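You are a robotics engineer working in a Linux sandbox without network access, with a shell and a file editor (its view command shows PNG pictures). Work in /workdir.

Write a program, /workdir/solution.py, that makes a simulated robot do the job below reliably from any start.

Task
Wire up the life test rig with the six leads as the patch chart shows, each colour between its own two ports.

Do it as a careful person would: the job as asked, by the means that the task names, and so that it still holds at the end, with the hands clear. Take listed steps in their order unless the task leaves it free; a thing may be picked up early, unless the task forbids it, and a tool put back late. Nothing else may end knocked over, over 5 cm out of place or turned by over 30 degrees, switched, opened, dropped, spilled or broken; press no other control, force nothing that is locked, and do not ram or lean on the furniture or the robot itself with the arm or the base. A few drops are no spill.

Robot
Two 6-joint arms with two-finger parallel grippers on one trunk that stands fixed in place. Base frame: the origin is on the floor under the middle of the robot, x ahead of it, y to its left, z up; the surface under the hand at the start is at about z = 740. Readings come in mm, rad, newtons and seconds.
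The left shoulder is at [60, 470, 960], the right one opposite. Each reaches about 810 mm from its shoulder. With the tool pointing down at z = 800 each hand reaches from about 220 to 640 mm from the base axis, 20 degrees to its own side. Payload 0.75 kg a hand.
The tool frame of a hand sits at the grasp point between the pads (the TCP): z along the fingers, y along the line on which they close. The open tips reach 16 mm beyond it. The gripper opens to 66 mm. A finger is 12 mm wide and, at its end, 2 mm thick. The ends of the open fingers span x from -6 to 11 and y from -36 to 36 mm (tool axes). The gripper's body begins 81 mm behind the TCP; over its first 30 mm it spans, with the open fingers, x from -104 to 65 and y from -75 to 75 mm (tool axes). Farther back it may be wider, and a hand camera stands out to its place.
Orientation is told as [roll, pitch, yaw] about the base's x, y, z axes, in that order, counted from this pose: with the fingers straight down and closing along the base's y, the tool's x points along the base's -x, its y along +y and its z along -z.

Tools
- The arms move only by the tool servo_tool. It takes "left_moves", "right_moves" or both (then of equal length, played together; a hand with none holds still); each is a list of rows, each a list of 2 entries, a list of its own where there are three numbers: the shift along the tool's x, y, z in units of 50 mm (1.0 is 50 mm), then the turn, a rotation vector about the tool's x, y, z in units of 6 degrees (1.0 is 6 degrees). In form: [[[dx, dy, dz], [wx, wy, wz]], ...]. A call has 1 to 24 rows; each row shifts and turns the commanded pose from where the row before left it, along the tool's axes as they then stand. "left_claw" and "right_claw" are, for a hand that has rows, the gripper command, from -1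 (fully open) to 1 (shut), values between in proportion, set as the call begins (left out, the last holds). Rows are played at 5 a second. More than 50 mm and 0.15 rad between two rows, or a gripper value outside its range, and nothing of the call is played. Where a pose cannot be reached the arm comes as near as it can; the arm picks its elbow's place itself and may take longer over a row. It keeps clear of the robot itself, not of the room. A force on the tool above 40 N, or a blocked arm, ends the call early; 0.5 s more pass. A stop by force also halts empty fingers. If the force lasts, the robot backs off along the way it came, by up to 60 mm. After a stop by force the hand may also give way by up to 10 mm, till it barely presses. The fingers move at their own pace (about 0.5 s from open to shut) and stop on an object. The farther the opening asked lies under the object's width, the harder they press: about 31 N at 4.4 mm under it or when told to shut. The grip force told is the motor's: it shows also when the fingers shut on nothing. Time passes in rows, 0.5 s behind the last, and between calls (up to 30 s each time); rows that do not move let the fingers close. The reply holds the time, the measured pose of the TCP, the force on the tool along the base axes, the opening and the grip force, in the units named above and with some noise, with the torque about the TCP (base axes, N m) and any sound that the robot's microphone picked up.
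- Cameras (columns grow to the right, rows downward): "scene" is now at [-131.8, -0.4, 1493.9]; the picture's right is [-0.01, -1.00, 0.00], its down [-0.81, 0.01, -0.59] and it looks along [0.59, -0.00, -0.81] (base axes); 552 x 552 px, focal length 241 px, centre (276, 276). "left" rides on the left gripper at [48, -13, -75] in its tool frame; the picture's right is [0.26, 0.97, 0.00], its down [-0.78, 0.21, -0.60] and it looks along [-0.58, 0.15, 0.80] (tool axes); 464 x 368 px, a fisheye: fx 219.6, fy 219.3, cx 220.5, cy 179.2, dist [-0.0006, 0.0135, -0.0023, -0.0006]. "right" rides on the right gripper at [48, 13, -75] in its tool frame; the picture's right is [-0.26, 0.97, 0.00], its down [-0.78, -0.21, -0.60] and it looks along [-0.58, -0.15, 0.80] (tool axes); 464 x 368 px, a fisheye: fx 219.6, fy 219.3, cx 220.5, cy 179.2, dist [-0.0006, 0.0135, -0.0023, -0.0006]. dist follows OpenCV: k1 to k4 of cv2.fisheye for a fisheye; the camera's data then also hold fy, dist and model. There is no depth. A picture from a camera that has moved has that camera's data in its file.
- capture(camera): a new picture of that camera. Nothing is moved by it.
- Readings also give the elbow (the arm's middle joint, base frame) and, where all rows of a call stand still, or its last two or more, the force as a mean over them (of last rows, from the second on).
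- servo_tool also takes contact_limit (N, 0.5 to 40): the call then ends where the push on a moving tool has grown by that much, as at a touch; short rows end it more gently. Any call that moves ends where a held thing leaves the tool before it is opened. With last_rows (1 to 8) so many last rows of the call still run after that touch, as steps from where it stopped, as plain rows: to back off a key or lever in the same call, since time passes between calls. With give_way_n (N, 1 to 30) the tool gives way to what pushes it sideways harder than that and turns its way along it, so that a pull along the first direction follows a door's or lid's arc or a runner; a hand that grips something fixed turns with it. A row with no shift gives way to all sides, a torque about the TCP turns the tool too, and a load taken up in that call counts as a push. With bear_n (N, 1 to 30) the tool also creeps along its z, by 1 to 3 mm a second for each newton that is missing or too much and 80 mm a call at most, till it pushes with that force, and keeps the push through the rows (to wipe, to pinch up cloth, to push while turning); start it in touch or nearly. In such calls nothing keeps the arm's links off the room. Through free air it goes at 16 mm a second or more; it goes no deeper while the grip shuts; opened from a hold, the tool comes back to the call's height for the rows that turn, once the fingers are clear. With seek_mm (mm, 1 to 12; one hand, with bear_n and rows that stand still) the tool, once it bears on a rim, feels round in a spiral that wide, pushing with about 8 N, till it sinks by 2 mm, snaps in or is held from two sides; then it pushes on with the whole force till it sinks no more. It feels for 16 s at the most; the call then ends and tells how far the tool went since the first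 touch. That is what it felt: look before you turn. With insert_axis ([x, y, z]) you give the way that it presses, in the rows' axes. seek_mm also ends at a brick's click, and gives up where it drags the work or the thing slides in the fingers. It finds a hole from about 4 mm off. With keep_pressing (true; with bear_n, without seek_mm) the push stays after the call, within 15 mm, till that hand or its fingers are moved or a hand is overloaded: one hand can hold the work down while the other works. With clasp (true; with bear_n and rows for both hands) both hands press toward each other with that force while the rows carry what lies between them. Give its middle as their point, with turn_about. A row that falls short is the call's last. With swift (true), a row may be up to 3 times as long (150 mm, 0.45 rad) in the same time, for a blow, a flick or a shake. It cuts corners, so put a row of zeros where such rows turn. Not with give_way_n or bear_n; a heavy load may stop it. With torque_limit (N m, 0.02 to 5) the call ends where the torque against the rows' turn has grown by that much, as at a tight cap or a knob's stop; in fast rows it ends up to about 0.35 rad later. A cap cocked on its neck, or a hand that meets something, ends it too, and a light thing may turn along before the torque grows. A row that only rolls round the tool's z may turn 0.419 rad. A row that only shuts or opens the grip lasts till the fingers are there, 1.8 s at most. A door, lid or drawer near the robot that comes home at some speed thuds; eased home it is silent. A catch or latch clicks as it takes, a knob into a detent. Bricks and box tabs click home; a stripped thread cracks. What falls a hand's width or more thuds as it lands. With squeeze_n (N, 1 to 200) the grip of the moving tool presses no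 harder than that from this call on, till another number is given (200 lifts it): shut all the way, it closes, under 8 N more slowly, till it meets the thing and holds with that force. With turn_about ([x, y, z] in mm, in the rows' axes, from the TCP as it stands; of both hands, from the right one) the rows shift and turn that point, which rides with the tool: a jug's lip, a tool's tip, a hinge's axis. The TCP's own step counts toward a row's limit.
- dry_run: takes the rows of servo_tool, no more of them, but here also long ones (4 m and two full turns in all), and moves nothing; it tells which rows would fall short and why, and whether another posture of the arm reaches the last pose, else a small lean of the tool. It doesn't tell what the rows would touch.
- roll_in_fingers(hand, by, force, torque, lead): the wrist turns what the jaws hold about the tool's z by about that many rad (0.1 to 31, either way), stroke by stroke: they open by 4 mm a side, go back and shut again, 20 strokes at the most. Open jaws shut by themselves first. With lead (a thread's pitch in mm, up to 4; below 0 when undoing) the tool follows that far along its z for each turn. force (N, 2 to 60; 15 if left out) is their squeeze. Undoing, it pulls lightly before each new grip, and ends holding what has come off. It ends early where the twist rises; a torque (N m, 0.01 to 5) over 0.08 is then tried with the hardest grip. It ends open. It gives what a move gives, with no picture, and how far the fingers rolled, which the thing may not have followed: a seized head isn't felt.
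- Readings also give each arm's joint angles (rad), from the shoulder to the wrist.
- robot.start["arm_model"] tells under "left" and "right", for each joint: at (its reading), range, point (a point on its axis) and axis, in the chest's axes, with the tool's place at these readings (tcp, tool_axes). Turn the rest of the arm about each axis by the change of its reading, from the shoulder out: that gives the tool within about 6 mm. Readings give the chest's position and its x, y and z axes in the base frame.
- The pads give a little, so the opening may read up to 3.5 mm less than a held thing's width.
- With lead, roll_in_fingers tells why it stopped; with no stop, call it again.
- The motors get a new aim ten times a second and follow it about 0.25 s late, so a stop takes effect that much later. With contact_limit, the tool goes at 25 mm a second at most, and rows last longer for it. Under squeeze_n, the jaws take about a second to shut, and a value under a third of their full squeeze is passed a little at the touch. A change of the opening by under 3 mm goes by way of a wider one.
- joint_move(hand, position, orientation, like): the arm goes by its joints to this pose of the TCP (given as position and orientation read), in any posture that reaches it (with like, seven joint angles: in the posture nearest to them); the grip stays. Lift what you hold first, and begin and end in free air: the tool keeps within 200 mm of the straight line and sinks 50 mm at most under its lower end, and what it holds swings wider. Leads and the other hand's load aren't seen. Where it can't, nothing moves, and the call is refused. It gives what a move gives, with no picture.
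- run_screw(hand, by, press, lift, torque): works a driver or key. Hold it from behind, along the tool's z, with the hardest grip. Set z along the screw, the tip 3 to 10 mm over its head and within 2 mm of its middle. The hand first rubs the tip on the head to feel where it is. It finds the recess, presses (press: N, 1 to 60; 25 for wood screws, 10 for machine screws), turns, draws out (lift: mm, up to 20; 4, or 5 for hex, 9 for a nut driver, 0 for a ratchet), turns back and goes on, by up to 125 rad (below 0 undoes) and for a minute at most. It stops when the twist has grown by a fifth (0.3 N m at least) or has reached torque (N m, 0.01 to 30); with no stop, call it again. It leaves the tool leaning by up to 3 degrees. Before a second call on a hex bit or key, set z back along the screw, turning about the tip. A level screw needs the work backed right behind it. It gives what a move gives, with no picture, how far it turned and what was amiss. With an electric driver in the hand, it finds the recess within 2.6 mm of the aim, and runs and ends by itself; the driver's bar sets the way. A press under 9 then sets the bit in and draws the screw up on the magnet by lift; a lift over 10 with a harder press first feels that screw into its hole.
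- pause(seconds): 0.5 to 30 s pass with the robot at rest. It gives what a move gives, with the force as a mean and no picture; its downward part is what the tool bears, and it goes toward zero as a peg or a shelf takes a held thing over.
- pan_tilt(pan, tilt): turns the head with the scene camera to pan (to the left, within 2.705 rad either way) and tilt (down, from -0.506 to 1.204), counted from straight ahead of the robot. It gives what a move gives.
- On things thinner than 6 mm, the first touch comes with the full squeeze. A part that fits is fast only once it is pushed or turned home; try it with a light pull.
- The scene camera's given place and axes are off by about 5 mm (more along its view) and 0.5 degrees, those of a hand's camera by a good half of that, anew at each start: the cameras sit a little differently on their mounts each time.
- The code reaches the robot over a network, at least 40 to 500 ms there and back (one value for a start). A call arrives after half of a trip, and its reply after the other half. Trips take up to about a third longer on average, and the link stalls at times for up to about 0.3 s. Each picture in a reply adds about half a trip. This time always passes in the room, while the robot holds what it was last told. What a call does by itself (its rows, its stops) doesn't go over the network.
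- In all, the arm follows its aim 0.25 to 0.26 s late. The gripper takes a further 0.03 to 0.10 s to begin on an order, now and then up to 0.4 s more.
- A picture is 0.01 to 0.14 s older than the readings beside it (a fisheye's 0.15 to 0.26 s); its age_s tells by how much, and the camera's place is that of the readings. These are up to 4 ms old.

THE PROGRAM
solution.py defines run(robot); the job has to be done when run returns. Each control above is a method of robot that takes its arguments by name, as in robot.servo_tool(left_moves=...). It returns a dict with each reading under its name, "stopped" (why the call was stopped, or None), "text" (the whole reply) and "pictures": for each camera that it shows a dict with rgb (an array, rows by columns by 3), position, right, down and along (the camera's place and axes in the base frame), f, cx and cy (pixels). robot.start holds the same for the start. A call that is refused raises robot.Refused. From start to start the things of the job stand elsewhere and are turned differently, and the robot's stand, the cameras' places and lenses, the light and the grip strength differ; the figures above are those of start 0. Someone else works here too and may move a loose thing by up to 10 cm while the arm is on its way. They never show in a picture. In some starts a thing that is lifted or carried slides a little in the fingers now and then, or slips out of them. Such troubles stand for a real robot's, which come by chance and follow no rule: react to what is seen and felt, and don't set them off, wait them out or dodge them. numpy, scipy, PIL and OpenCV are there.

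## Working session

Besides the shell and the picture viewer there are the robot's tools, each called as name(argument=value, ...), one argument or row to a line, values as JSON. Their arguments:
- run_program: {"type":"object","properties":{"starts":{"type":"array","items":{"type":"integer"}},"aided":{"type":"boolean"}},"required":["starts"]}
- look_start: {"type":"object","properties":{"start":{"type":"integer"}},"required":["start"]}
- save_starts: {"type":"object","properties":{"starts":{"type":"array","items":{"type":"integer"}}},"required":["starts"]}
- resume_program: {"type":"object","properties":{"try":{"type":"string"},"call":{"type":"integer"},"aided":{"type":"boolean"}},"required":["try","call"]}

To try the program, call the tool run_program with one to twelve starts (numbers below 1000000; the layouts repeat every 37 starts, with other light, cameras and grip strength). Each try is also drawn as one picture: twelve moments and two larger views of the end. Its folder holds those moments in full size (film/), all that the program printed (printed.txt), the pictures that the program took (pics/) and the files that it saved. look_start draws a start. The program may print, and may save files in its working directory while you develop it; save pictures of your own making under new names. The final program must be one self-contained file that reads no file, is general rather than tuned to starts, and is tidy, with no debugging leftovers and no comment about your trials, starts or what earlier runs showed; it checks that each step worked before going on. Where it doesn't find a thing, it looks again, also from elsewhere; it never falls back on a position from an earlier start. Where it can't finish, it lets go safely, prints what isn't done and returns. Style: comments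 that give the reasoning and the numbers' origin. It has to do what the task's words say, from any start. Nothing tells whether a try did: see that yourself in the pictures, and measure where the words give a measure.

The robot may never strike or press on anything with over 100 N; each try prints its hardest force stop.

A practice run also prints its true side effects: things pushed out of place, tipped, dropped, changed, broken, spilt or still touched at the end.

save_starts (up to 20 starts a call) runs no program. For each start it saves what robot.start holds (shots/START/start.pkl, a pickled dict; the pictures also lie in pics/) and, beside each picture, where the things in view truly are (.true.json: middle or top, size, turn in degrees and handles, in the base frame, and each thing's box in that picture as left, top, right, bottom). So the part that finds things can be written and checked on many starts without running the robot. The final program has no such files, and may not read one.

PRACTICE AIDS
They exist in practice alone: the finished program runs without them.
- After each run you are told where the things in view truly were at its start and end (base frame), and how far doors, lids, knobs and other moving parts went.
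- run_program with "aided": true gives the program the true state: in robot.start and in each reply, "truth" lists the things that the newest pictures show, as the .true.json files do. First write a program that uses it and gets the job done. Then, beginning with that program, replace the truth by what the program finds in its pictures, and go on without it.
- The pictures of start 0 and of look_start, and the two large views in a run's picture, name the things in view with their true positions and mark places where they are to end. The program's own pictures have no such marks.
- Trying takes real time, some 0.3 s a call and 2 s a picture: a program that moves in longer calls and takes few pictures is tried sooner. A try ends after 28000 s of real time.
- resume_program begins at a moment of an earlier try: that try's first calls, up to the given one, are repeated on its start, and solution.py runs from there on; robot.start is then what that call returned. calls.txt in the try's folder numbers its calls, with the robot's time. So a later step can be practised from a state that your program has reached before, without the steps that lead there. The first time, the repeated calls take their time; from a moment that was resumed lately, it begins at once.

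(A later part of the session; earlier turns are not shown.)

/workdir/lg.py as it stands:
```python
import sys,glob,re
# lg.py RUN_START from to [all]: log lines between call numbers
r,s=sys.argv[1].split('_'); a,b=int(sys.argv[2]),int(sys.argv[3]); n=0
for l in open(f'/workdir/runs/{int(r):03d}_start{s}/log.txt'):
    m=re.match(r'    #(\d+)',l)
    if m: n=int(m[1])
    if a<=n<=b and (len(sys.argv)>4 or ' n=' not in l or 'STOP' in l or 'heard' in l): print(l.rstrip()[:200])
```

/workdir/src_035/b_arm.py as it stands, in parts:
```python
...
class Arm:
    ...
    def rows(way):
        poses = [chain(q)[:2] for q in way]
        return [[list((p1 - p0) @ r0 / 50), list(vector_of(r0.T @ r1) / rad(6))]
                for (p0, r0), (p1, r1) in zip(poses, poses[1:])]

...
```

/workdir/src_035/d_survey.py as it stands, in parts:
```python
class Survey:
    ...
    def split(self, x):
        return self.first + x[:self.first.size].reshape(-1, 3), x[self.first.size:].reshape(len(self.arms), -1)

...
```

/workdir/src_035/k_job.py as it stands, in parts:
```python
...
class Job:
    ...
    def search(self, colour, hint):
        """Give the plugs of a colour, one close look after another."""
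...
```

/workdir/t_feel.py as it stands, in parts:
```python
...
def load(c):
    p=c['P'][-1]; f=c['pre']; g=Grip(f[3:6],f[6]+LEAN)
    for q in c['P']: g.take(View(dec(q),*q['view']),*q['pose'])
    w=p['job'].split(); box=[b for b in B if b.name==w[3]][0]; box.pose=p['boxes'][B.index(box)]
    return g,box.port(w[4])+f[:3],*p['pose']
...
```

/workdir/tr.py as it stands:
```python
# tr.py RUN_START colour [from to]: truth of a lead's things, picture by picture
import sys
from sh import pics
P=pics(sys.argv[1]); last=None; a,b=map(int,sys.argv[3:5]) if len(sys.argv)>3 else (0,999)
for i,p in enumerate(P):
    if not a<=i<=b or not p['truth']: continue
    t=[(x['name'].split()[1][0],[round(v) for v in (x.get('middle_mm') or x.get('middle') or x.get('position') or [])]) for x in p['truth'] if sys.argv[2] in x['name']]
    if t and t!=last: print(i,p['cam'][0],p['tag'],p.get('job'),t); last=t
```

View /workdir/v/a.png

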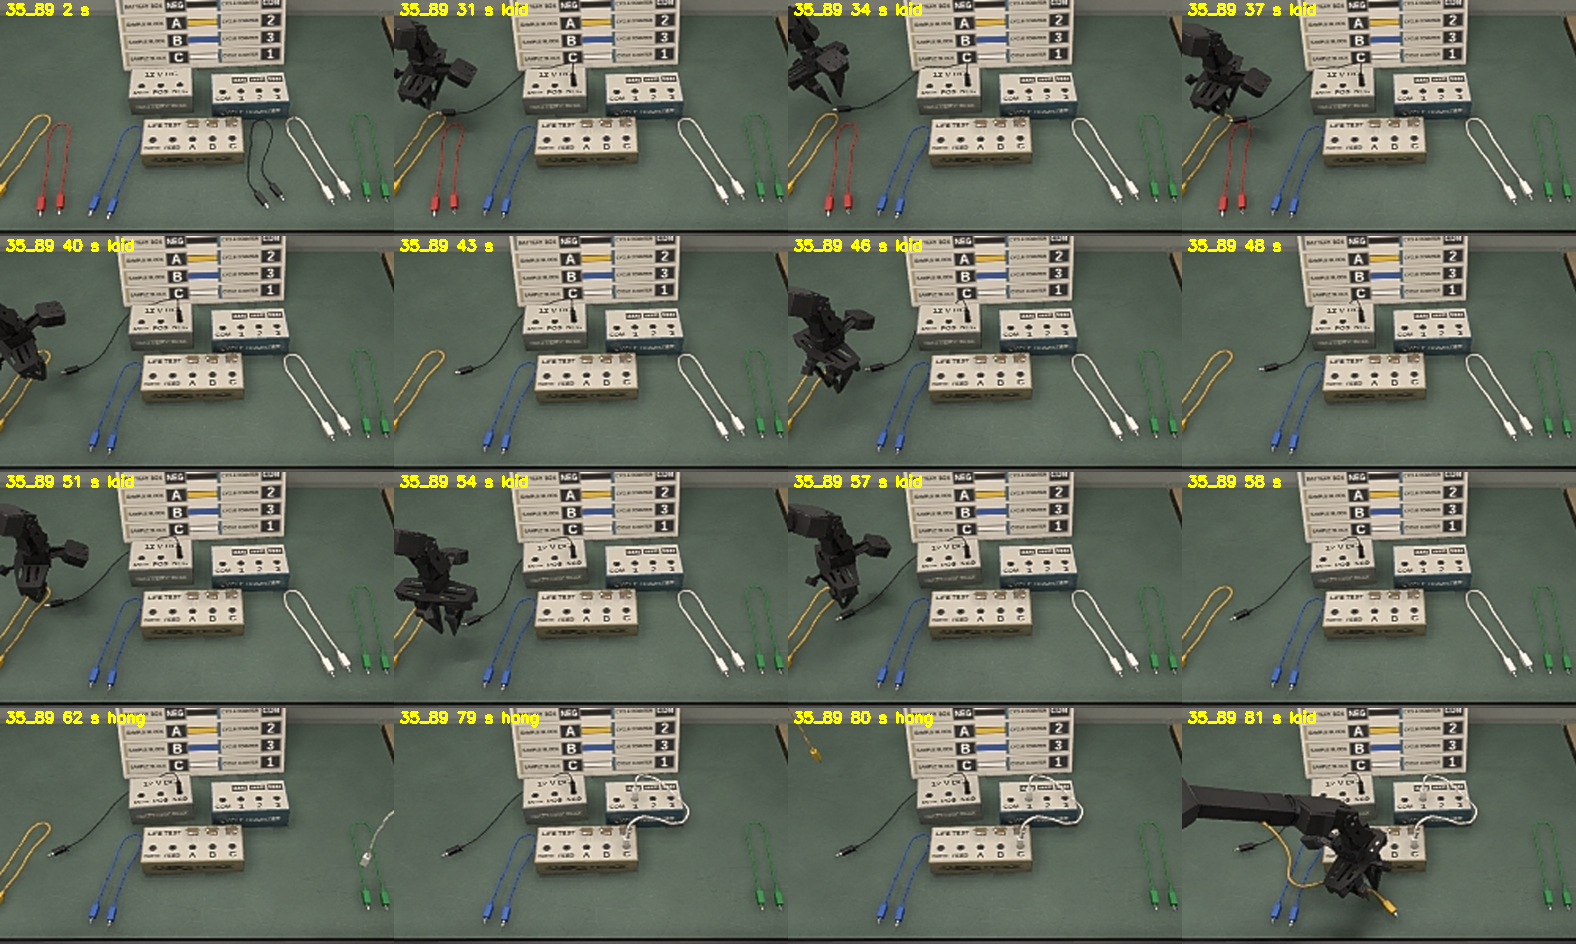

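```bash
cd /workdir && sed -i "s/x.get('middle_mm') or x.get('middle') or x.get('position') or \[\]/x['centre']/" tr.py && python tr.py 35_89 red 30 60; python lg.py 35_89 125 165 | grep -v " pic "; python lg.py 35_89 180 215 all; python sh.py 0.85 4 35_89 29 30 32 33 35 36 38 39
```

```text
30 l hover black lead in counter COM [('l', [411, 367, 743]), ('p', [283, 366, 746]), ('p', [288, 329, 746])]
40 s laid black lead in counter COM [('l', [67, 382, 5]), ('p', [195, 349, 6])]
41 l inspect black lead in counter COM [('l', [67, 382, 5])]
== black
inspect left (539 407 746) [[(548 353) 1.53 0.81]]
staging 260.18
plan black lead in counter COM left (548 353) 1.53 0.17 0 [(519 427) 1.42 left]
hover [[(0.77 -1.42) 0.02 0.92]]
gaps (inf inf) (inf inf) False
touch (0.18 -1.27 0.19)
touch (0.28 0.04 2.49)
== black
inspect left (519 427 746) [[(529 399) 1.61 0.89]]
staging 267.08
plan black lead in counter COM left (529 399) 1.61 -0.17 0 [(539 407) 0.95 left]
hover [[(-0.79 -0.96) -0.02 0.92]]
gaps (inf inf) (inf inf) False
touch (0.25 -3.7 1.62)
touch (2.29 -3.2 1.22)
== black
    #180 [344.1] l n=1 (508 398 758) F (4.0 -1.00 3.0) op 26.40
    #181 [345.7] l n=4 (505 399 797) F (-1.00 0.00 -8.0) op 26.90
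    #182 pic 37 scene laid
== black
    #183 [351.4] l n=21 (535 410 879) F (2.00 -1.00 4.0) op 65.90
    #184 [352.4] l n=1 (535 410 878) F (2.00 -1.00 5.0) op 65.90
    #185 pic 38 left inspect
inspect left (499 407 746) [[(506 387) 1.79 0.76]]
staging 284.36
plan black lead in counter COM left (506 387) 1.79 -0.17 0 [(419 387) 2.14 left]
    #186 [358.8] l n=17 (512 390 799) F (3.0 -1.00 4.0) op 27.10
    #187 [359.9] l n=1 (512 390 798) F (1.00 -1.00 4.0) op 27.10
    #188 pic 39 left hover
hover [[(-1.71 -0.86) -0.01 0.93]]
gaps (inf inf) (1.50 inf) True
    #189 [361.9] l n=2 (512 390 771) F (-10.0 1.00 4.0) op 19.70
    #190 [363.1] l n=2 (518 385 762) F (-10.0 2.00 4.0) op 19.70
    #191 [364.6] l n=3 (520 386 758) F (-6.0 2.00 16.0) op 20.90
    #192 [365.6] l n=1 (520 386 758) F (-4.0 1.00 4.0) op 20.10
touch (-1.35 -2.33 1.29)
    #193 [366.8] l n=1 (519 386 758) F (-4.0 -0.00 0.00) op 11.60
    #194 [368.8] l n=6 (451 350 801) F (10.0 -1.00 -5.0) op 11.60
    #195 [370.4] l n=4 (429 386 781) F (14.0 -5.0 -6.0) op 11.60
    #196 [372.1] l n=4 (424 385 766) F (7.0 -2.00 5.0) op 11.60
    #197 [373.5] l n=3 (422 385 758) F (-19.0 1.00 24.0) op 11.60  [heard: thud, thud]
    #198 [374.6] l n=1 (422 385 758) F (1.00 0.00 2.00) op 11.60
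touch (-0.88 2.87 1.17)
    #199 [375.8] l n=1 (422 384 758) F (0.00 0.00 2.00) op 26.50
    #200 [377.4] l n=4 (424 386 802) F (-0.00 -0.00 -8.0) op 26.70
    #201 pic 40 scene laid
== black
    #202 [381.6] l n=14 (456 390 879) F (2.00 0.00 4.0) op 65.70
    #203 [382.6] l n=1 (456 390 878) F (2.00 1.00 5.0) op 65.70
    #204 pic 41 left inspect
inspect left (419 387 746) [[(462 348) -1.02 0.73]]
plan black lead in counter COM left (462 348) -1.02 0.65 0.00 None
    #205 [389.3] l n=24 (460 364 829) F (-9.0 -0.00 2.00) op 26.60
    #206 [390.3] l n=1 (460 366 793) F (-7.0 0.00 4.0) op 26.60
    #207 [391.3] l n=1 (460 366 792) F (-8.0 -0.00 5.0) op 26.60
    #208 pic 42 left hover
hover [[(4.0 -1.24) 2.95 0.85]]
TROUBLE the plug lies otherwise than it seemed
== black
    #209 [397.7] l n=23 (300 501 1024) F (2.00 1.00 -7.0) op 26.60
    #210 pic 43 scene
scene black [[(468 345) -1.22 0.84]]
    #211 [402.4] l n=12 (505 345 875) F (2.00 -0.00 4.0) op 65.70
    #212 [403.4] l n=1 (505 344 874) F (2.00 -1.00 4.0) op 65.70
    #213 pic 44 left inspect
inspect left (468 345 746) [[(462 346) 1.93 0.92]]
staging 245.11
plan black lead in counter COM left (462 346) 1.93 0.17 0 [(379 367) 2.52 left]
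    #214 [407.8] l n=7 (469 337 794) F (3.0 -1.00 2.00) op 26.40
    #215 [408.8] l n=1 (469 338 794) F (3.0 -1.00 4.0) op 26.40
```

View /workdir/v/a.png

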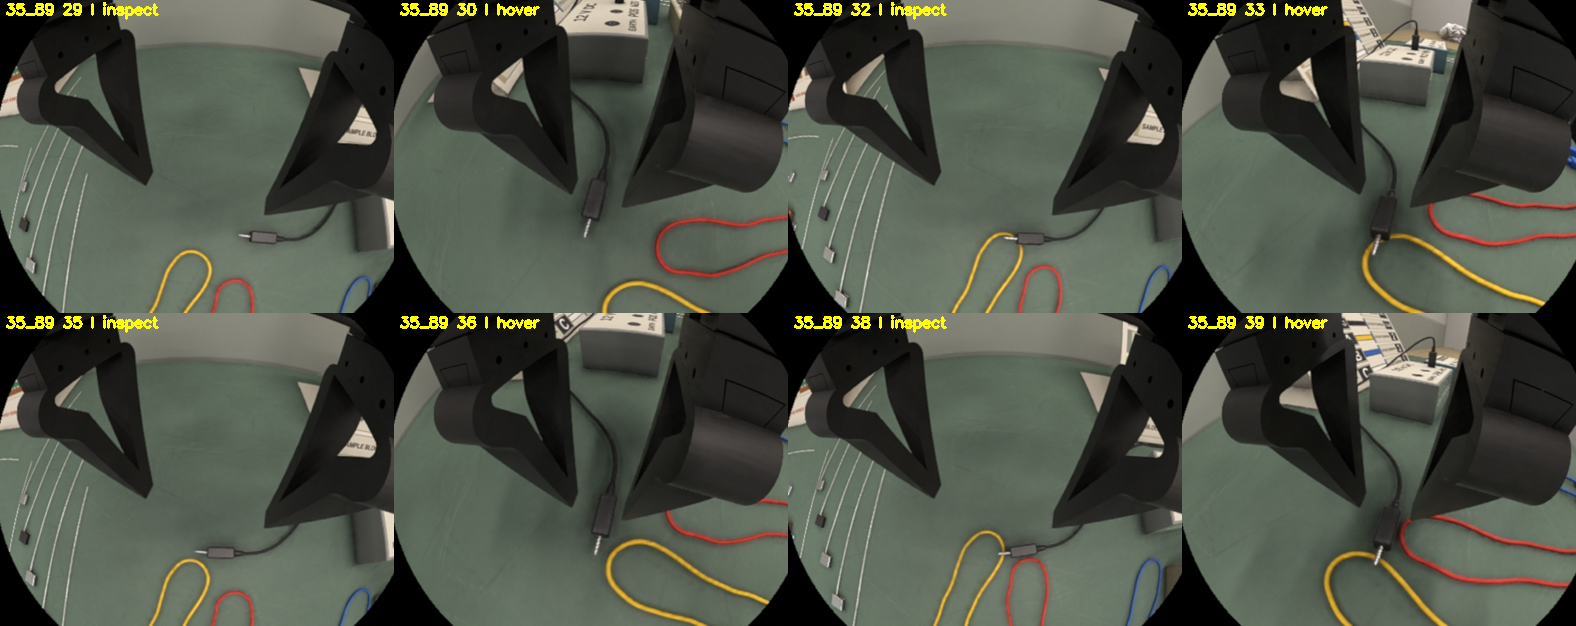

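```bash
cd /workdir && python lg.py 35_92 120 215 | cut -c1-170 | head -70; python lg.py 35_92 895 935 | cut -c1-170
```

```text
  miss (0.07 -0.27) 8.03
  entry (0.15 -0.65 -1.14) -11.38
  push 6.00 (-0.30 0.37 -6.0)
  push 9.00 (-0.19 0.17 -12.1)
    #124 [246.7] l n=2 (560 9.4 824) F (-7.0 5.0 19.0) op 11.50  [heard: snap]
  push 12.00 (0.10 0.05 -14.2)
  push 14.00 (0.47 -0.14 -14.4)
PECK 0 True 14.37 seen (0.07 -0.66 -1.14) (0.00 0.00 0.00) 0
== black
    #130 pic 29 left inspect
inspect left (458 310 746) [[(485 270) -1.07 0.37]]
    #132 pic 30 scene
scene black [[(469 289) 0.00 0.67]]
    #135 pic 31 left inspect
inspect left (469 289 746) []
TROUBLE no plug to be had
== black
    #137 pic 32 scene
scene black [[(471 288) -0.06 0.64]]
    #140 pic 33 left inspect
inspect left (471 288 746) []
TROUBLE no plug to be had
== black
    #142 pic 34 scene
scene black [[(470 289) -0.02 0.68]]
    #145 pic 35 left inspect
inspect left (470 289 746) [[(503 242) -1.03 0.37]]
TROUBLE no plug to be had
== black
    #147 pic 36 scene
scene black [[(470 288) -0.05 0.67]]
    #150 pic 37 left inspect
inspect left (470 288 746) [[(471 297) 2.11 0.41]]
TROUBLE no plug to be had
== black
    #152 pic 38 scene
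scene black [[(463 290) -2.21 0.64] [(283 325) 2.63 0.42]]
    #155 pic 39 left inspect
inspect left (463 290 746) []
TROUBLE no plug to be had
== white
    #157 pic 40 scene
scene white [[(432 -376) -2.78 0.93] [(422 -340) -2.97 0.91] [(323 537) -3.07 0.68] [(434 617) -3.10 0.64] [(585 -345) 0.05 0.64]]
    #160 pic 41 right inspect
inspect right (432 -376 746) [[(419 -338) -2.99 0.94] [(424 -374) -2.83 0.91] [(508 -328) -2.80 0.33]]
plan white lead in counter 1 right (419 -338) -2.99 0.65 0.00 None
    #163 pic 42 right hover
hover [[(1.93 3.4) 2.95 0.69]]
    #167 pic 43 right hover
hover [[(3.5 5.4) -2.94 0.94]]
    #171 pic 44 right hover
hover [[(5.0 4.0) 2.95 0.71]]
    #175 pic 45 right hover
hover [[(4.1 5.1) -2.95 0.94]]
    #179 pic 46 right hover
hover [[(5.9 5.2) 2.93 0.59]]
    #183 pic 47 right hover
hover [[(4.8 6.3) -2.94 0.93]]
TROUBLE the fingers do not get down beside the plug
== white
    #186 pic 48 scene
scene white [[(431 -376) -2.79 0.92] [(422 -340) -2.96 0.91] [(321 536) -3.00 0.68] [(585 -345) 0.03 0.62] [(434 616) -3.09 0.59]]
    #189 pic 49 right inspect
inspect right (431 -376 746) [[(419 -338) -2.99 0.94] [(425 -374) -2.84 0.91] [(507 -328) -2.81 0.36]]
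plan white lead in counter 1 right (425 -374) -2.84 0.65 0.00 None
    #192 pic 50 right hover
hover [[(1.21 2.66) 2.96 0.71]]
    #196 pic 51 right hover
hover [[(3.1 4.8) -2.95 0.90]]
    #200 pic 52 right hover
  push 9.00 (-1.45 -0.17 -2.37)
  push 12.00 (-2.18 -0.60 -8.6)
    #897 [1593.4] r n=2 (548 -109 826) F (-7.0 -8.0 17.0) op 11.80  [heard: snap]
  push 15.00 (-1.91 -0.43 -13.7)
  push 17.00 (-1.60 -0.11 -13.9)
PECK 0 True 13.91 seen (-1.22 0.18 -0.96) (0.00 0.00 0.00) 0
== white
    #903 pic 190 right inspect
inspect right (358 -310 746) [[(401 -295) -2.60 0.96]]
staging 102.94
plan white lead in sample C right (401 -295) -2.60 0.17 0 [(358 -330) -2.41 right]
    #906 pic 191 right hover
hover [[(-0.16 0.35) -0.01 0.97]]
gaps (inf inf) (inf inf) False
touch (-1.77 -3.6 -0.48)
touch (-6.4 -3.3 12.9)
    #918 pic 192 scene laid
== white
    #921 pic 193 right inspect
inspect right (358 -330 746) [[(363 -326) -2.62 0.98] [(436 -282) -2.80 0.31]]
plan white lead in sample C right (363 -326) -2.62 0.65 0.00 None
    #924 pic 194 right hover
hover [[(0.18 1.99) 3.04 0.78]]
TROUBLE the plug lies otherwise than it seemed
== white
    #926 pic 195 scene
scene white [[(367 -329) -2.55 0.92] [(321 536) -2.98 0.68] [(434 617) -3.10 0.66] [(422 -289) -2.69 0.55] [(379 571) -2.91 0.54]]
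    #929 pic 196 right inspect
inspect right (367 -329 746) [[(363 -326) -2.62 0.97]]
plan white lead in sample C right (363 -326) -2.62 0.65 0.00 None
    #932 pic 197 right hover
hover [[(0.57 3.2) 3.01 0.76]]
TROUBLE the plug lies otherwise than it seemed
== white
    #934 pic 198 scene
scene white [[(367 -329) -2.55 0.91] [(321 536) -3.01 0.68] [(434 617) -3.10 0.62] [(422 -289) -2.68 0.57] [(380 572) -2.89 0.57]]
```

```bash
cd /workdir && python sh.py 0.85 4 35_92 29 30 31 41 42 43 194 197; python lg.py 35_61 226 236 | cut -c1-170;  python lg.py 35_61 514 560 | grep -v " pic"| cut -c1-170
```

```text
    #228 pic 46 right inspect
inspect right (373 -331 746) [[(395 -327) -2.58 0.92]]
plan white lead in sample C right (395 -327) -2.58 0.65 0.00 None
    #231 pic 47 right hover
hover [[(0.27 3.4) 2.95 0.69]]
TROUBLE the plug lies otherwise than it seemed
== white
    #233 pic 48 scene
scene white [[(397 -326) -2.50 0.88] [(675 -175) 1.16 0.76] [(329 547) -3.12 0.73] [(388 585) 3.14 0.71] [(527 -261) 0.17 0.70]]
    #236 pic 49 right inspect
inspect right (397 -326 746) [[(394 -327) -2.58 0.93]]
plan white lead in sample C right (394 -327) -2.58 0.65 0.00 None
scene blue [[(497 -327) -1.38 0.81]]
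inspect right (497 -327 746) [[(499 -334) -1.25 0.91] [(500 -242) 1.22 0.36]]
plan blue lead in sample B right (499 -334) -1.25 0.65 0.00 None
hover [[(0.26 4.3) -0.19 0.73]]
TROUBLE the plug lies otherwise than it seemed
== blue
scene blue [[(497 -328) -1.36 0.80]]
inspect right (497 -328 746) [[(499 -334) -1.26 0.92]]
plan blue lead in sample B right (499 -334) -1.26 0.65 0.00 None
hover [[(-0.52 2.16) -0.14 0.86]]
gaps (inf inf) (inf inf) False
touch (-3.7 3.8 11.4)
hover [[(1.63 3.6) -0.17 0.57]]
TROUBLE the plug lies otherwise than it seemed
== blue
scene blue [[(497 -328) -1.35 0.79]]
inspect right (497 -328 746) [[(499 -334) -1.26 0.92] [(491 -262) -1.93 0.30]]
plan blue lead in sample B right (499 -334) -1.26 0.65 0.00 None
hover [[(1.39 3.3) -0.18 0.80]]
TROUBLE the plug lies otherwise than it seemed
== blue
scene blue [[(497 -328) -1.35 0.80]]
inspect right (497 -328 746) [[(499 -333) -1.26 0.92] [(491 -263) -1.94 0.31]]
plan blue lead in sample B right (499 -333) -1.26 0.65 0.00 None
hover [[(-0.60 2.07) -0.14 0.85]]
TROUBLE the plug lies otherwise than it seemed
== blue
scene blue [[(497 -328) -1.36 0.80]]
inspect right (497 -328 746) [[(500 -334) -1.26 0.92]]
plan blue lead in sample B right (500 -334) -1.26 0.65 0.00 None
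```

View /workdir/v/a.png

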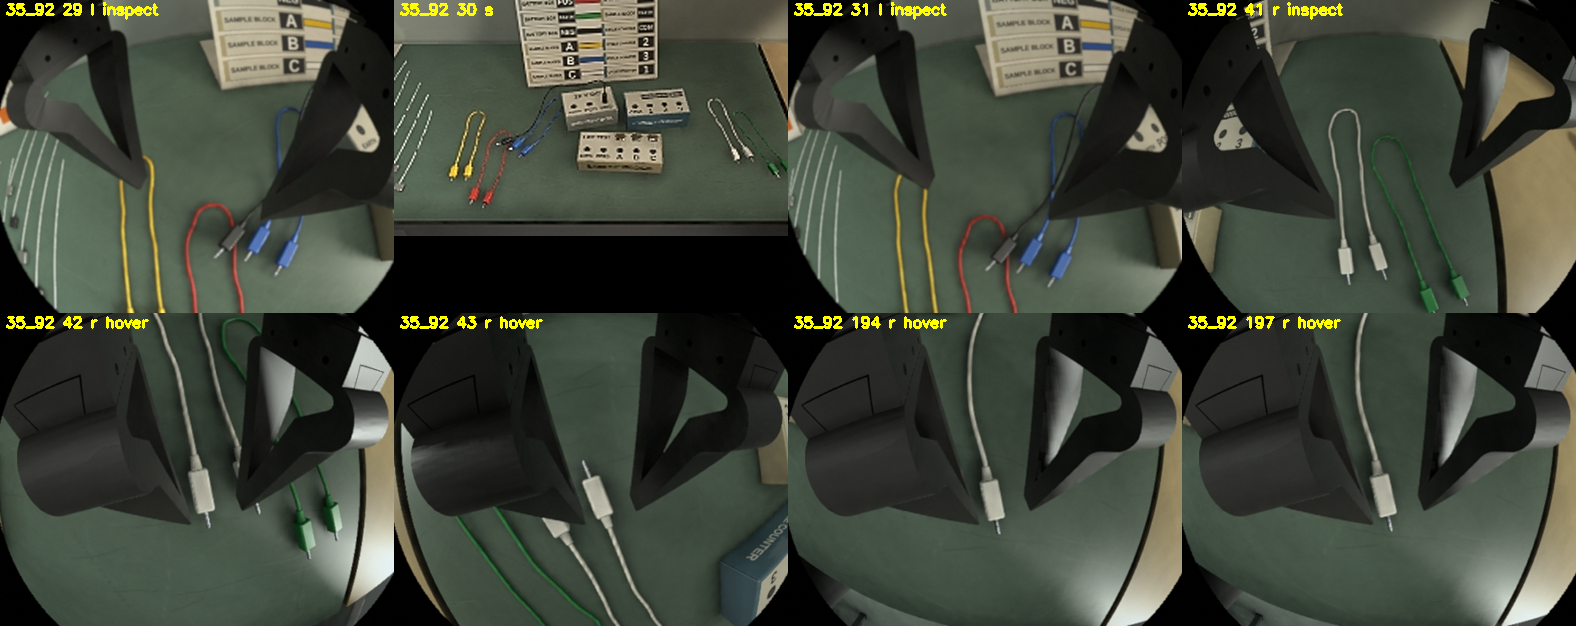

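```bash
cd /workdir && python lg.py 35_118 740 800 | cut -c1-170;  python lg.py 35_122 790 830 | cut -c1-170; python lg.py 35_74 295 335 | grep -v " pic"| cut -c1-170
```

```text
    #740 pic 139 scene laid
== green
    #745 pic 140 left inspect
inspect left (318 179 746) [[(310 181) 1.05 0.97]]
plan green lead in battery EARTH left (310 181) 1.05 0.65 0.00 None
    #748 pic 141 left hover
hover [[(2.66 -3.5) 0.03 0.84]]
gaps (inf inf) (inf inf) False
touch (-4.7 -1.82 11.9)
    #755 pic 142 left hover
hover []
TROUBLE the plug is gone
== green
    #757 pic 143 scene
scene green [[(310 179) 1.01 0.93] [(282 93) -1.70 0.63] [(232 -202) -1.58 0.51]]
    #760 pic 144 left inspect
inspect left (310 179 746) [[(310 181) 1.05 0.97] [(279 94) -1.75 0.32]]
plan green lead in battery EARTH left (310 181) 1.05 0.65 0.00 None
    #763 pic 145 left hover
hover [[(0.51 -1.99) 0.01 0.91]]
gaps (inf inf) (inf inf) False
touch (-4.3 -1.83 11.5)
    #770 pic 146 left hover
hover []
gaps (inf inf) (inf inf) False
touch (0.16 -1.36 11.7)
    #777 pic 147 left hover
hover [[(2.06 -2.36) 0.03 0.74]]
gaps (inf inf) (inf inf) False
touch (-3.1 -3.8 13.0)
    #784 pic 148 left hover
hover []
gaps (inf inf) (inf inf) False
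touch (-2.17 -3.8 12.3)
TROUBLE the fingers do not get down beside the plug
== green
    #790 pic 149 scene
scene green [[(310 179) 1.02 0.93] [(282 93) -1.71 0.66] [(232 -202) -1.59 0.52]]
    #793 pic 150 left inspect
inspect left (310 179 746) [[(310 181) 1.04 0.98]]
plan green lead in battery EARTH left (310 181) 1.04 0.65 0.00 None
    #796 pic 151 left hover
hover [[(2.31 -2.01) 0.01 0.91]]
gaps (inf inf) (inf inf) False
touch (-4.1 -2.25 11.9)
    #791 pic 133 scene laid
== green
    #795 pic 134 right inspect
inspect right (280 -52 746) [[(275 -53) 1.59 0.97]]
staging 178.92
plan green lead in battery EARTH left (275 -53) 1.59 -0.17 0 [(360 428) 1.31 left]
    #799 pic 135 left hover
hover [[(-2.89 -4.1) -0.00 0.94]]
gaps (inf inf) (inf inf) False
touch (-2.39 2.75 13.4)
    #806 pic 136 left hover
hover [[(0.11 -0.24) 0.01 0.94]]
gaps (inf inf) (inf inf) False
touch (-0.14 -2.22 13.1)
    #813 pic 137 left hover
hover [[(0.50 0.43) -0.01 0.93]]
gaps (inf inf) (inf inf) False
touch (-0.30 0.27 11.6)
    #820 pic 138 left hover
hover [[(-0.41 -0.40) 0.01 0.92]]
gaps (inf inf) (inf inf) False
touch (1.01 -1.67 13.1)
TROUBLE the fingers do not get down beside the plug
== green
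    #826 pic 139 scene
wide counter 0.49 0.49 (0.00 2.50 0.00)
scene green [[(534 -299) -0.50 0.92] [(278 -51) 1.60 0.92]]
    #829 pic 140 right inspect
inspect right (534 -299 746) [[(533 -302) -0.50 0.97] [(460 -269) 2.80 0.43]]
staging 354.24
plan green lead in battery EARTH right (533 -302) -0.50 -0.17 0 [(280 -11.7) 2.36 left]
scene blue [[(337 29.8) -3.03 0.81] [(513 142) -1.18 0.38]]
inspect left (337 29.8 746) [[(329 36.1) -2.60 0.73] [(342 28.6) -2.79 0.69]]
staging 123.84
plan blue lead in counter 3 right (329 36.1) -2.60 -0.17 0 [(415 -433) -1.31 right]
hover [[(-2.98 0.65) -0.01 0.74]]
gaps (1.50 inf) (1.50 inf) True
touch (-0.29 -5.4 16.2)
hover [[(-0.66 -0.45) -0.01 0.73] [(-7.1 15.7) -0.05 0.67]]
gaps (1.50 inf) (1.50 inf) True
touch (-3.2 -1.53 16.2)
hover [[(-0.18 -0.97) 0.02 0.72] [(-8.0 15.9) -0.03 0.67]]
gaps (1.50 inf) (1.50 inf) True
touch (-4.5 -0.29 17.0)
hover [[(-0.24 -0.86) -0.00 0.74] [(-7.7 16.6) -0.06 0.69]]
gaps (1.50 inf) (1.50 inf) True
touch (-0.65 -4.0 11.9)
TROUBLE the fingers do not get down beside the plug
== blue
scene blue [[(335 30.5) 3.13 0.74]]
inspect left (335 30.5 746) [[(328 40.5) -2.62 0.89] [(344 26.6) -2.64 0.86] [(409 89) 0.53 0.32] [(420 68) 0.53 0.30]]
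staging 124.55
plan blue lead in counter 3 right (328 40.5) -2.62 -0.17 0 [(415 -433) -1.31 right]
```

```bash
cd /workdir && python lg.py 35_118 760 772 all| cut -c1-170;  python lg.py 35_122 796 808 all | cut -c1-170; python sh.py 0.85 4 35_118 143 144 145 146 35_122 133 134 135 136; python tr.py 35_118 green 139 147;  python tr.py 35_122 green 133 139
```

```text
    #760 pic 144 left inspect
inspect left (310 179 746) [[(310 181) 1.05 0.97] [(279 94) -1.75 0.32]]
plan green lead in battery EARTH left (310 181) 1.05 0.65 0.00 None
    #761 [1402.8] l n=11 (307 170 802) F (2.00 -2.00 4.0) op 26.80
    #762 [1403.8] l n=1 (306 171 801) F (2.00 -3.0 3.0) op 26.80
    #763 pic 145 left hover
hover [[(0.51 -1.99) 0.01 0.91]]
gaps (inf inf) (inf inf) False
    #764 [1405.6] l n=2 (306 169 783) F (-4.0 11.0 5.0) op 26.80
    #765 [1406.8] l n=2 (309 168 770) F (-6.0 10.0 4.0) op 26.80
    #766 [1407.8] l n=1 (308 167 770) F (3.0 -4.0 -6.0) op 26.80
touch (-4.3 -1.83 11.5)
    #767 [1409.2] l n=3 (309 168 809) F (5.0 -12.0 -7.0) op 26.80
    #768 [1410.2] l n=1 (312 168 809) F (-3.0 5.0 4.0) op 26.80
    #769 [1411.2] l n=1 (312 168 808) F (-4.0 4.0 4.0) op 26.80
    #770 pic 146 left hover
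hover []
gaps (inf inf) (inf inf) False
    #771 [1413.1] l n=2 (308 171 783) F (-0.00 0.00 4.0) op 26.80
    #772 [1414.3] l n=2 (309 173 770) F (-5.0 9.0 4.0) op 26.80
    #796 [1298.9] r n=17 (288 -508 1013) F (7.0 -1.00 3.0) op 65.90
    #797 [1304.3] l n=23 (276 -59 819) F (1.00 -4.0 4.0) op 26.90
    #798 [1305.2] l n=1 (276 -59 818) F (0.00 -3.0 4.0) op 26.90
    #799 pic 135 left hover
hover [[(-2.89 -4.1) -0.00 0.94]]
gaps (inf inf) (inf inf) False
    #800 [1306.7] l n=2 (275 -59 787) F (-4.0 11.0 2.00) op 26.90
    #801 [1307.8] l n=2 (275 -60 775) F (-7.0 14.0 4.0) op 26.90
    #802 [1308.7] l n=1 (275 -60 775) F (8.0 -16.0 -6.0) op 26.90
touch (-2.39 2.75 13.4)
    #803 [1310.0] l n=3 (280 -58 814) F (-1.00 2.00 -6.0) op 26.90
    #804 [1310.8] l n=1 (277 -61 814) F (-2.00 6.0 1.00) op 26.90
    #805 [1311.7] l n=1 (277 -61 814) F (-4.0 9.0 2.00) op 26.90
    #806 pic 136 left hover
hover [[(0.11 -0.24) 0.01 0.94]]
gaps (inf inf) (inf inf) False
    #807 [1313.4] l n=3 (277 -58 788) F (1.00 -4.0 4.0) op 26.90
    #808 [1314.5] l n=2 (278 -58 775) F (-2.00 4.0 1.00) op 26.90
139 s laid green lead in battery EARTH [('l', [267, -8, 769]), ('p', [310, 183, 746]), ('p', [223, -198, 746])]
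133 s laid green lead in battery EARTH [('l', [354, -229, 743]), ('p', [536, -308, 746]), ('p', [278, -54, 746])]
```

View /workdir/v/a.png

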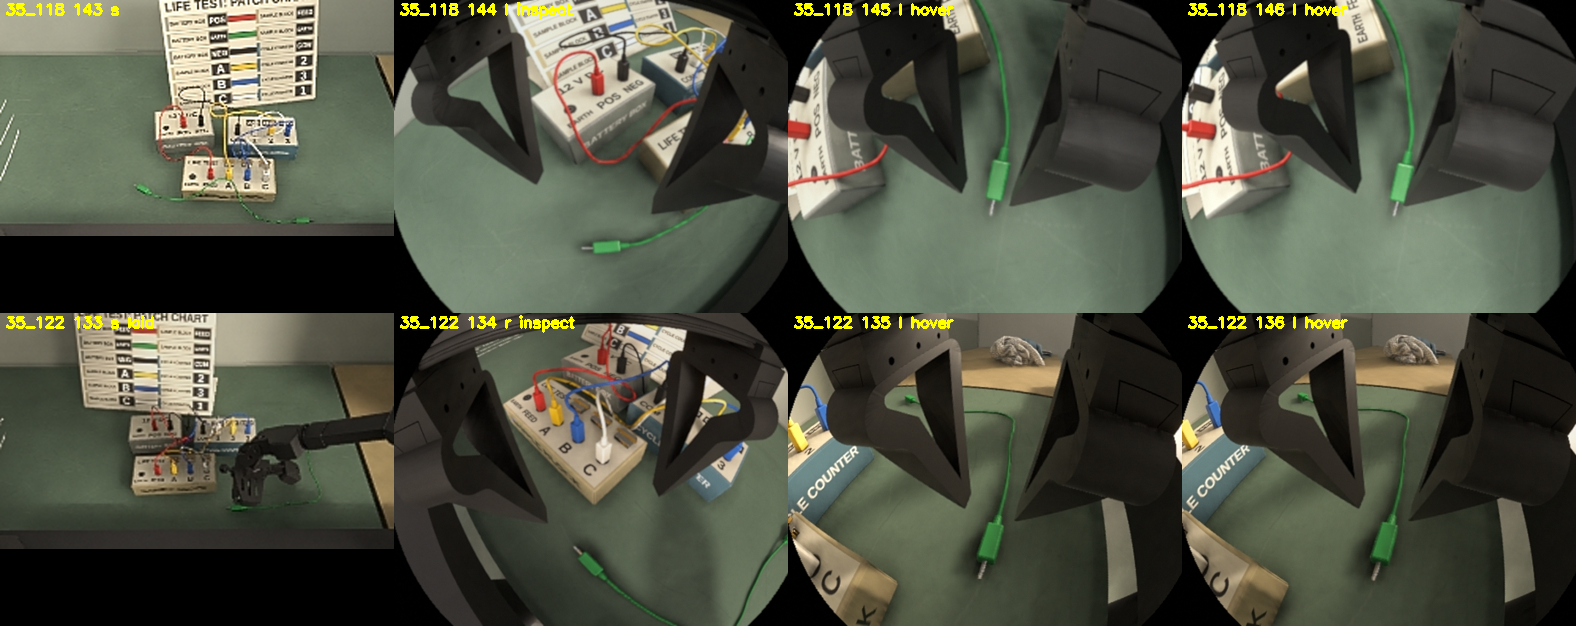

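```bash
cd /workdir && ls runs/035_start118/ | grep -v state; sed -n 761,768p runs/035_start118/calls.txt | cut -c1-300; cat > t_lead.py <<'E'
import pickle,glob,numpy as np
np.set_printoptions(precision=0,suppress=True,linewidth=200)
for s,ns in((118,(717,760,790,830)),(122,(769,795,830))):
    for f in sorted(glob.glob(f'runs/035_start{s}/state*.pkl'),key=lambda f:int(f.split('state')[-1][:-4])):
        n=int(f.split('state')[-1][:-4])
        if 700<n<900:
            st=pickle.load(open(f,'rb')); print(s,n,st['arms'][0][1][0]*1000,st['arms'][0][1][1]*1000,'err',st['arms'][0][0][:6]*1000)
E
python t_lead.py
python - <<'E'
import re,glob,numpy as np
# height after the two steps of each touch-down, from the logs
out=[]
for d in sorted(glob.glob('/workdir/runs/035_*')):
    L=open(d+'/log.txt').read().split('\n')
    for i,l in enumerate(L):
        if l.startswith('touch'):
            h=float(l.replace(')','').split()[-1]); rows=[]
            j=i-1
            while L[j].startswith('    #') and ' n=' in L[j] and len(rows)<4: rows.append(L[j]); j-=1
            z=[float(re.search(r'\(([^)]*)\)',r)[1].split()[2]) for r in rows]; F=[float(re.search(r'F \(([^)]*)\)',r)[1].split()[2]) for r in rows]
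            out.append((d[-3:],h,[round(x-z[0]+h) for x in z[::-1]],F[::-1]))
print(len(out))
for o in out:
    if o[1]>5: print(o)
a=np.array([o[2]+o[3] for o in out if o[1]<5 and len(o[2])==4]); print(np.percentile(a,[1,10,50,90,99],axis=0))
E
```

```text
calls.txt
film
film.png
log.txt
pics
pics.pkl
printed.txt
solution.py
761 1402.8 s servo_tool
762 1403.8 s servo_tool
763 1404.1 s capture
764 1405.6 s servo_tool
765 1406.8 s servo_tool
766 1407.8 s servo_tool
767 1409.2 s servo_tool
768 1410.2 s servo_tool
118 711 [ -0. -30. -10.  -6.  -6.  -6.] [ 3. -3.  2.  6.  6.  6.] err [  8.   2. -10. -35.   9. -23.]
118 740 [ -0. -30. -10.   9.  -6.  -6.] [-12.  -3. -13.   6.   6.  -9.] err [  8.   2. -10. -35.   9. -23.]
118 755 [ -3. -30. -10.   2.  -0.  -4.] [ 3. 12.  2.  7. -1. -3.] err [  8.   2. -10. -35.   9. -23.]
118 788 [ -1. -30. -10.   1.  -6.  -6.] [ 3. -3.  1.  6.  2.  1.] err [  8.   2. -10. -35.   9. -23.]
118 821 [ -3. -30. -10.   0.  -6.  -6.] [ 3. -3. -5.  6.  7.  2.] err [  8.   2. -10. -35.   9. -23.]
118 854 [ -3. -30. -10.  -4.  -6.  -6.] [ 4. -3. -1.  6.  3.  3.] err [  8.   2. -10. -35.   9. -23.]
118 889 [ -1. -30. -10.   9.  -9. -21.] [-12.  -3.   2.   6.   8.  -2.] err [  8.   2. -10. -35.   9. -23.]
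122 763 [ -4. -30. -10.  -6.  -6.  -6.] [ 3. -3. -2.  6.  6.  6.] err [-11.   4.   4.  70.   9. -11.]
122 791 [ -4. -30.  -0.   9.  -6.  -6.] [-12.  -3.  -2.   6.  -5.  -9.] err [-11.   4.   4.  70.   9. -11.]
122 824 [ -5. -30.  -4.   0.  -6.  -6.] [ 3. -3.  2.  6. -8. -4.] err [-11.   4.   4.  70.   9. -11.]
122 852 [ -5. -30.  -4.   0.  -6. -21.] [-12.  -3.  -3.  21.  -4.  -4.] err [-11.   4.   4.  70.   9. -11.]
122 884 [ -3. -30. -12.  -2.  -6.  -6.] [ 1. -3.  2.  6.  1. -2.] err [-11.   4.   4.  70.   9. -11.]
561
('114', 11.5, [20, 12, 12], [6.0, 20.0, 12.0])
('114', 11.5, [18, 12, 12], [6.0, 29.0, 11.0])
('114', 11.1, [20, 11, 11], [5.0, 24.0, 10.0])
('118', 11.0, [48, 25, 11, 11], [5.0, 3.0, 5.0, -8.0])
('118', 11.1, [25, 11, 11], [6.0, 5.0, -6.0])
('118', 10.9, [26, 11, 11], [4.0, 5.0, -7.0])
('118', 11.1, [24, 11, 11], [5.0, 4.0, -7.0])
('118', 10.2, [25, 11, 10], [4.0, 6.0, -9.0])
('118', 13.0, [45, 28, 14, 13], [4.0, 5.0, 5.0, -6.0])
('118', 6.2, [20, 10, 3, 6], [4.0, 4.0, 10.0, 4.0])
('118', 11.9, [25, 12, 12], [5.0, 6.0, -7.0])
('118', 11.5, [24, 12, 12], [5.0, 4.0, -6.0])
('118', 11.7, [25, 12, 12], [4.0, 4.0, -7.0])
('118', 13.0, [26, 14, 13], [4.0, 5.0, -8.0])
('118', 12.3, [26, 12, 12], [4.0, 6.0, -8.0])
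('118', 11.9, [25, 12, 12], [5.0, 5.0, -6.0])
('118', 11.2, [26, 11, 11], [5.0, 5.0, -7.0])
('118', 12.1, [26, 12, 12], [4.0, 6.0, -7.0])
('118', 11.1, [26, 11, 11], [5.0, 5.0, -9.0])
('118', 10.4, [25, 11, 10], [5.0, 4.0, -8.0])
('118', 11.3, [26, 12, 11], [4.0, 4.0, -6.0])
('118', 12.2, [26, 12, 12], [4.0, 5.0, -6.0])
('118', 10.4, [26, 11, 10], [5.0, 4.0, -7.0])
('118', 11.9, [25, 12, 12], [5.0, 4.0, -8.0])
('118', 12.3, [26, 12, 12], [4.0, 5.0, -8.0])
('118', 13.2, [27, 13, 13], [4.0, 5.0, -8.0])
('118', 12.0, [25, 12, 12], [5.0, 5.0, -9.0])
('118', 12.7, [26, 13, 13], [4.0, 5.0, -7.0])
('118', 13.2, [25, 13, 13], [5.0, 5.0, -7.0])
('118', 12.4, [26, 13, 12], [4.0, 4.0, -7.0])
('118', 11.6, [26, 12, 12], [4.0, 6.0, -7.0])
('118', 12.0, [26, 12, 12], [5.0, 5.0, -6.0])
('118', 10.9, [25, 11, 11], [4.0, 5.0, -6.0])
('118', 11.3, [25, 12, 11], [5.0, 5.0, -6.0])
('118', 11.9, [26, 12, 12], [4.0, 5.0, -8.0])
('118', 12.2, [26, 12, 12], [5.0, 6.0, -6.0])
('118', 11.3, [24, 12, 11], [4.0, 5.0, -7.0])
('118', 11.6, [25, 12, 12], [5.0, 5.0, -8.0])
('118', 11.4, [25, 12, 11], [5.0, 5.0, -7.0])
('118', 10.7, [25, 12, 11], [4.0, 5.0, -8.0])
('118', 10.8, [25, 12, 11], [5.0, 6.0, -8.0])
('118', 10.6, [25, 13, 11], [4.0, 5.0, -8.0])
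('118', 11.8, [25, 12, 12], [4.0, 4.0, -8.0])
('118', 11.9, [24, 12, 12], [4.0, 6.0, -5.0])
('118', 9.9, [23, 11, 10], [4.0, 6.0, -6.0])
('118', 10.9, [24, 12, 11], [5.0, 5.0, -8.0])
('118', 11.4, [25, 13, 11], [5.0, 5.0, -8.0])
('118', 12.3, [26, 12, 12], [5.0, 6.0, -6.0])
('118', 11.9, [24, 13, 12], [5.0, 5.0, -6.0])
('118', 11.7, [25, 12, 12], [5.0, 5.0, -8.0])
('118', 10.7, [25, 11, 11], [5.0, 6.0, -7.0])
('118', 12.0, [26, 12, 12], [4.0, 5.0, -7.0])
('118', 11.9, [26, 13, 12], [5.0, 4.0, -7.0])
('118', 12.4, [26, 13, 12], [5.0, 5.0, -6.0])
('118', 11.5, [26, 12, 12], [5.0, 5.0, -6.0])
('118', 12.2, [25, 13, 12], [4.0, 5.0, -6.0])
('118', 10.9, [24, 12, 11], [4.0, 6.0, -6.0])
('118', 12.3, [24, 13, 12], [4.0, 5.0, -7.0])
('118', 10.5, [26, 12, 10], [5.0, 4.0, -7.0])
('118', 12.0, [25, 12, 12], [4.0, 5.0, -6.0])
('118', 11.2, [26, 11, 11], [5.0, 4.0, -5.0])
('118', 11.7, [25, 12, 12], [5.0, 4.0, -6.0])
('122', 5.4, [22, 8, 4, 5], [3.0, 4.0, 11.0, -6.0])
('122', 10.3, [50, 22, 12, 10], [4.0, 4.0, 4.0, -5.0])
('122', 10.9, [23, 10, 11], [3.0, 11.0, -7.0])
('122', 11.7, [24, 11, 12], [5.0, 12.0, -6.0])
('122', 13.4, [25, 13, 13], [2.0, 4.0, -6.0])
('122', 13.1, [26, 13, 13], [4.0, 1.0, -6.0])
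('122', 11.6, [27, 12, 12], [4.0, 4.0, -7.0])
('122', 13.1, [26, 14, 13], [4.0, 5.0, -6.0])
('122', 6.1, [21, 5, 3, 6], [2.0, 3.0, 20.0, 0.0])
('122', 13.3, [26, 13, 13], [4.0, 3.0, -6.0])
('122', 14.5, [26, 14, 14], [3.0, 3.0, -4.0])
('122', 10.8, [26, 12, 11], [4.0, 4.0, -6.0])
('122', 11.9, [27, 13, 12], [4.0, 2.0, -5.0])
('122', 5.5, [18, 8, 2, 6], [2.0, 4.0, 15.0, 1.0])
('122', 5.2, [21, 6, 3, 5], [4.0, 3.0, 15.0, -1.0])
('122', 14.6, [27, 14, 15], [4.0, 4.0, -6.0])
('122', 13.7, [29, 14, 14], [3.0, 5.0, -6.0])
('122', 14.7, [26, 15, 15], [3.0, 4.0, -7.0])
('122', 12.4, [26, 12, 12], [3.0, 4.0, -7.0])
('122', 6.5, [24, 4, 4, 6], [4.0, 4.0, 14.0, 0.0])
('122', 11.0, [23, 11, 11], [5.0, 6.0, -8.0])
('151', 11.0, [24, 11, 11], [3.0, 7.0, -6.0])
('151', 10.8, [24, 11, 11], [4.0, 10.0, -5.0])
('151', 15.7, [50, 23, 16, 16], [-5.0, -7.0, 4.0, -4.0])
('151', 13.2, [48, 23, 13, 13], [-7.0, -6.0, 6.0, -3.0])
('151', 13.4, [49, 24, 13, 13], [-6.0, -6.0, 5.0, -4.0])
('151', 12.1, [49, 23, 12, 12], [-6.0, -5.0, 4.0, -3.0])
('t59', 5.1, [22, 9, 1, 5], [4.0, 6.0, 10.0, -1.0])
('t59', 11.4, [47, 24, 12, 11], [-9.0, -5.0, 5.0, -5.0])
('t59', 5.9, [22, 7, 3, 6], [4.0, 5.0, 14.0, 2.0])
('t59', 6.7, [22, 10, 7, 7], [4.0, 12.0, 34.0, 6.0])
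('t60', 12.1, [50, 24, 12, 12], [-5.0, -6.0, 5.0, -5.0])
('t60', 6.3, [19, 6, 6, 6], [4.0, 7.0, 15.0, 2.0])
('t60', 10.5, [22, 10, 10], [4.0, 5.0, -5.0])
('t60', 10.9, [46, 20, 11, 11], [6.0, 7.0, 18.0, -2.0])
('t60', 10.1, [53, 19, 10, 10], [4.0, 6.0, 4.0, -6.0])
('t61', 11.4, [19, 11, 11], [4.0, 12.0, -3.0])
('t61', 9.3, [21, 9, 9, 9], [5.0, 11.0, 2.0, 0.0])
('t74', 16.2, [22, 15, 16], [4.0, 15.0, -3.0])
('t74', 16.2, [28, 15, 16], [4.0, 10.0, -3.0])
('t74', 17.0, [27, 15, 17], [3.0, 8.0, -3.0])
('t74', 11.9, [30, 12, 12], [4.0, 5.0, -3.0])
('t74', 16.3, [23, 16, 16], [3.0, 8.0, -2.0])
('t74', 10.8, [25, 15, 11], [4.0, 8.0, -5.0])
('t74', 13.3, [24, 11, 13], [3.0, 4.0, -2.0])
('t74', 12.8, [18, 4, 4, 13], [3.0, 4.0, 10.0, 1.0])
('t87', 12.8, [49, 25, 14, 13], [-6.0, -6.0, 4.0, -5.0])
('t89', 11.6, [43, 29, 12, 12], [-7.0, -4.0, 4.0, -2.0])
('t89', 12.7, [46, 31, 13, 13], [-7.0, -4.0, 5.0, -3.0])
('t89', 12.1, [17, 12, 12], [4.0, 13.0, 0.0])
('t92', 5.4, [22, 5, 1, 5], [2.0, 4.0, 14.0, -1.0])
('t92', 12.9, [49, 23, 13, 13], [-5.0, -6.0, 4.0, -3.0])
[[14.45  2.45 -4.   -4.   -7.    3.    5.45 -6.55]
 [17.    5.   -3.   -3.    1.5   4.    9.   -3.  ]
 [20.    6.   -1.   -1.    4.    5.   14.    4.  ]
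 [23.    8.    1.    2.    5.    6.   20.5   7.  ]
 [27.   10.    3.55  4.    6.    6.55 27.   12.  ]]
```

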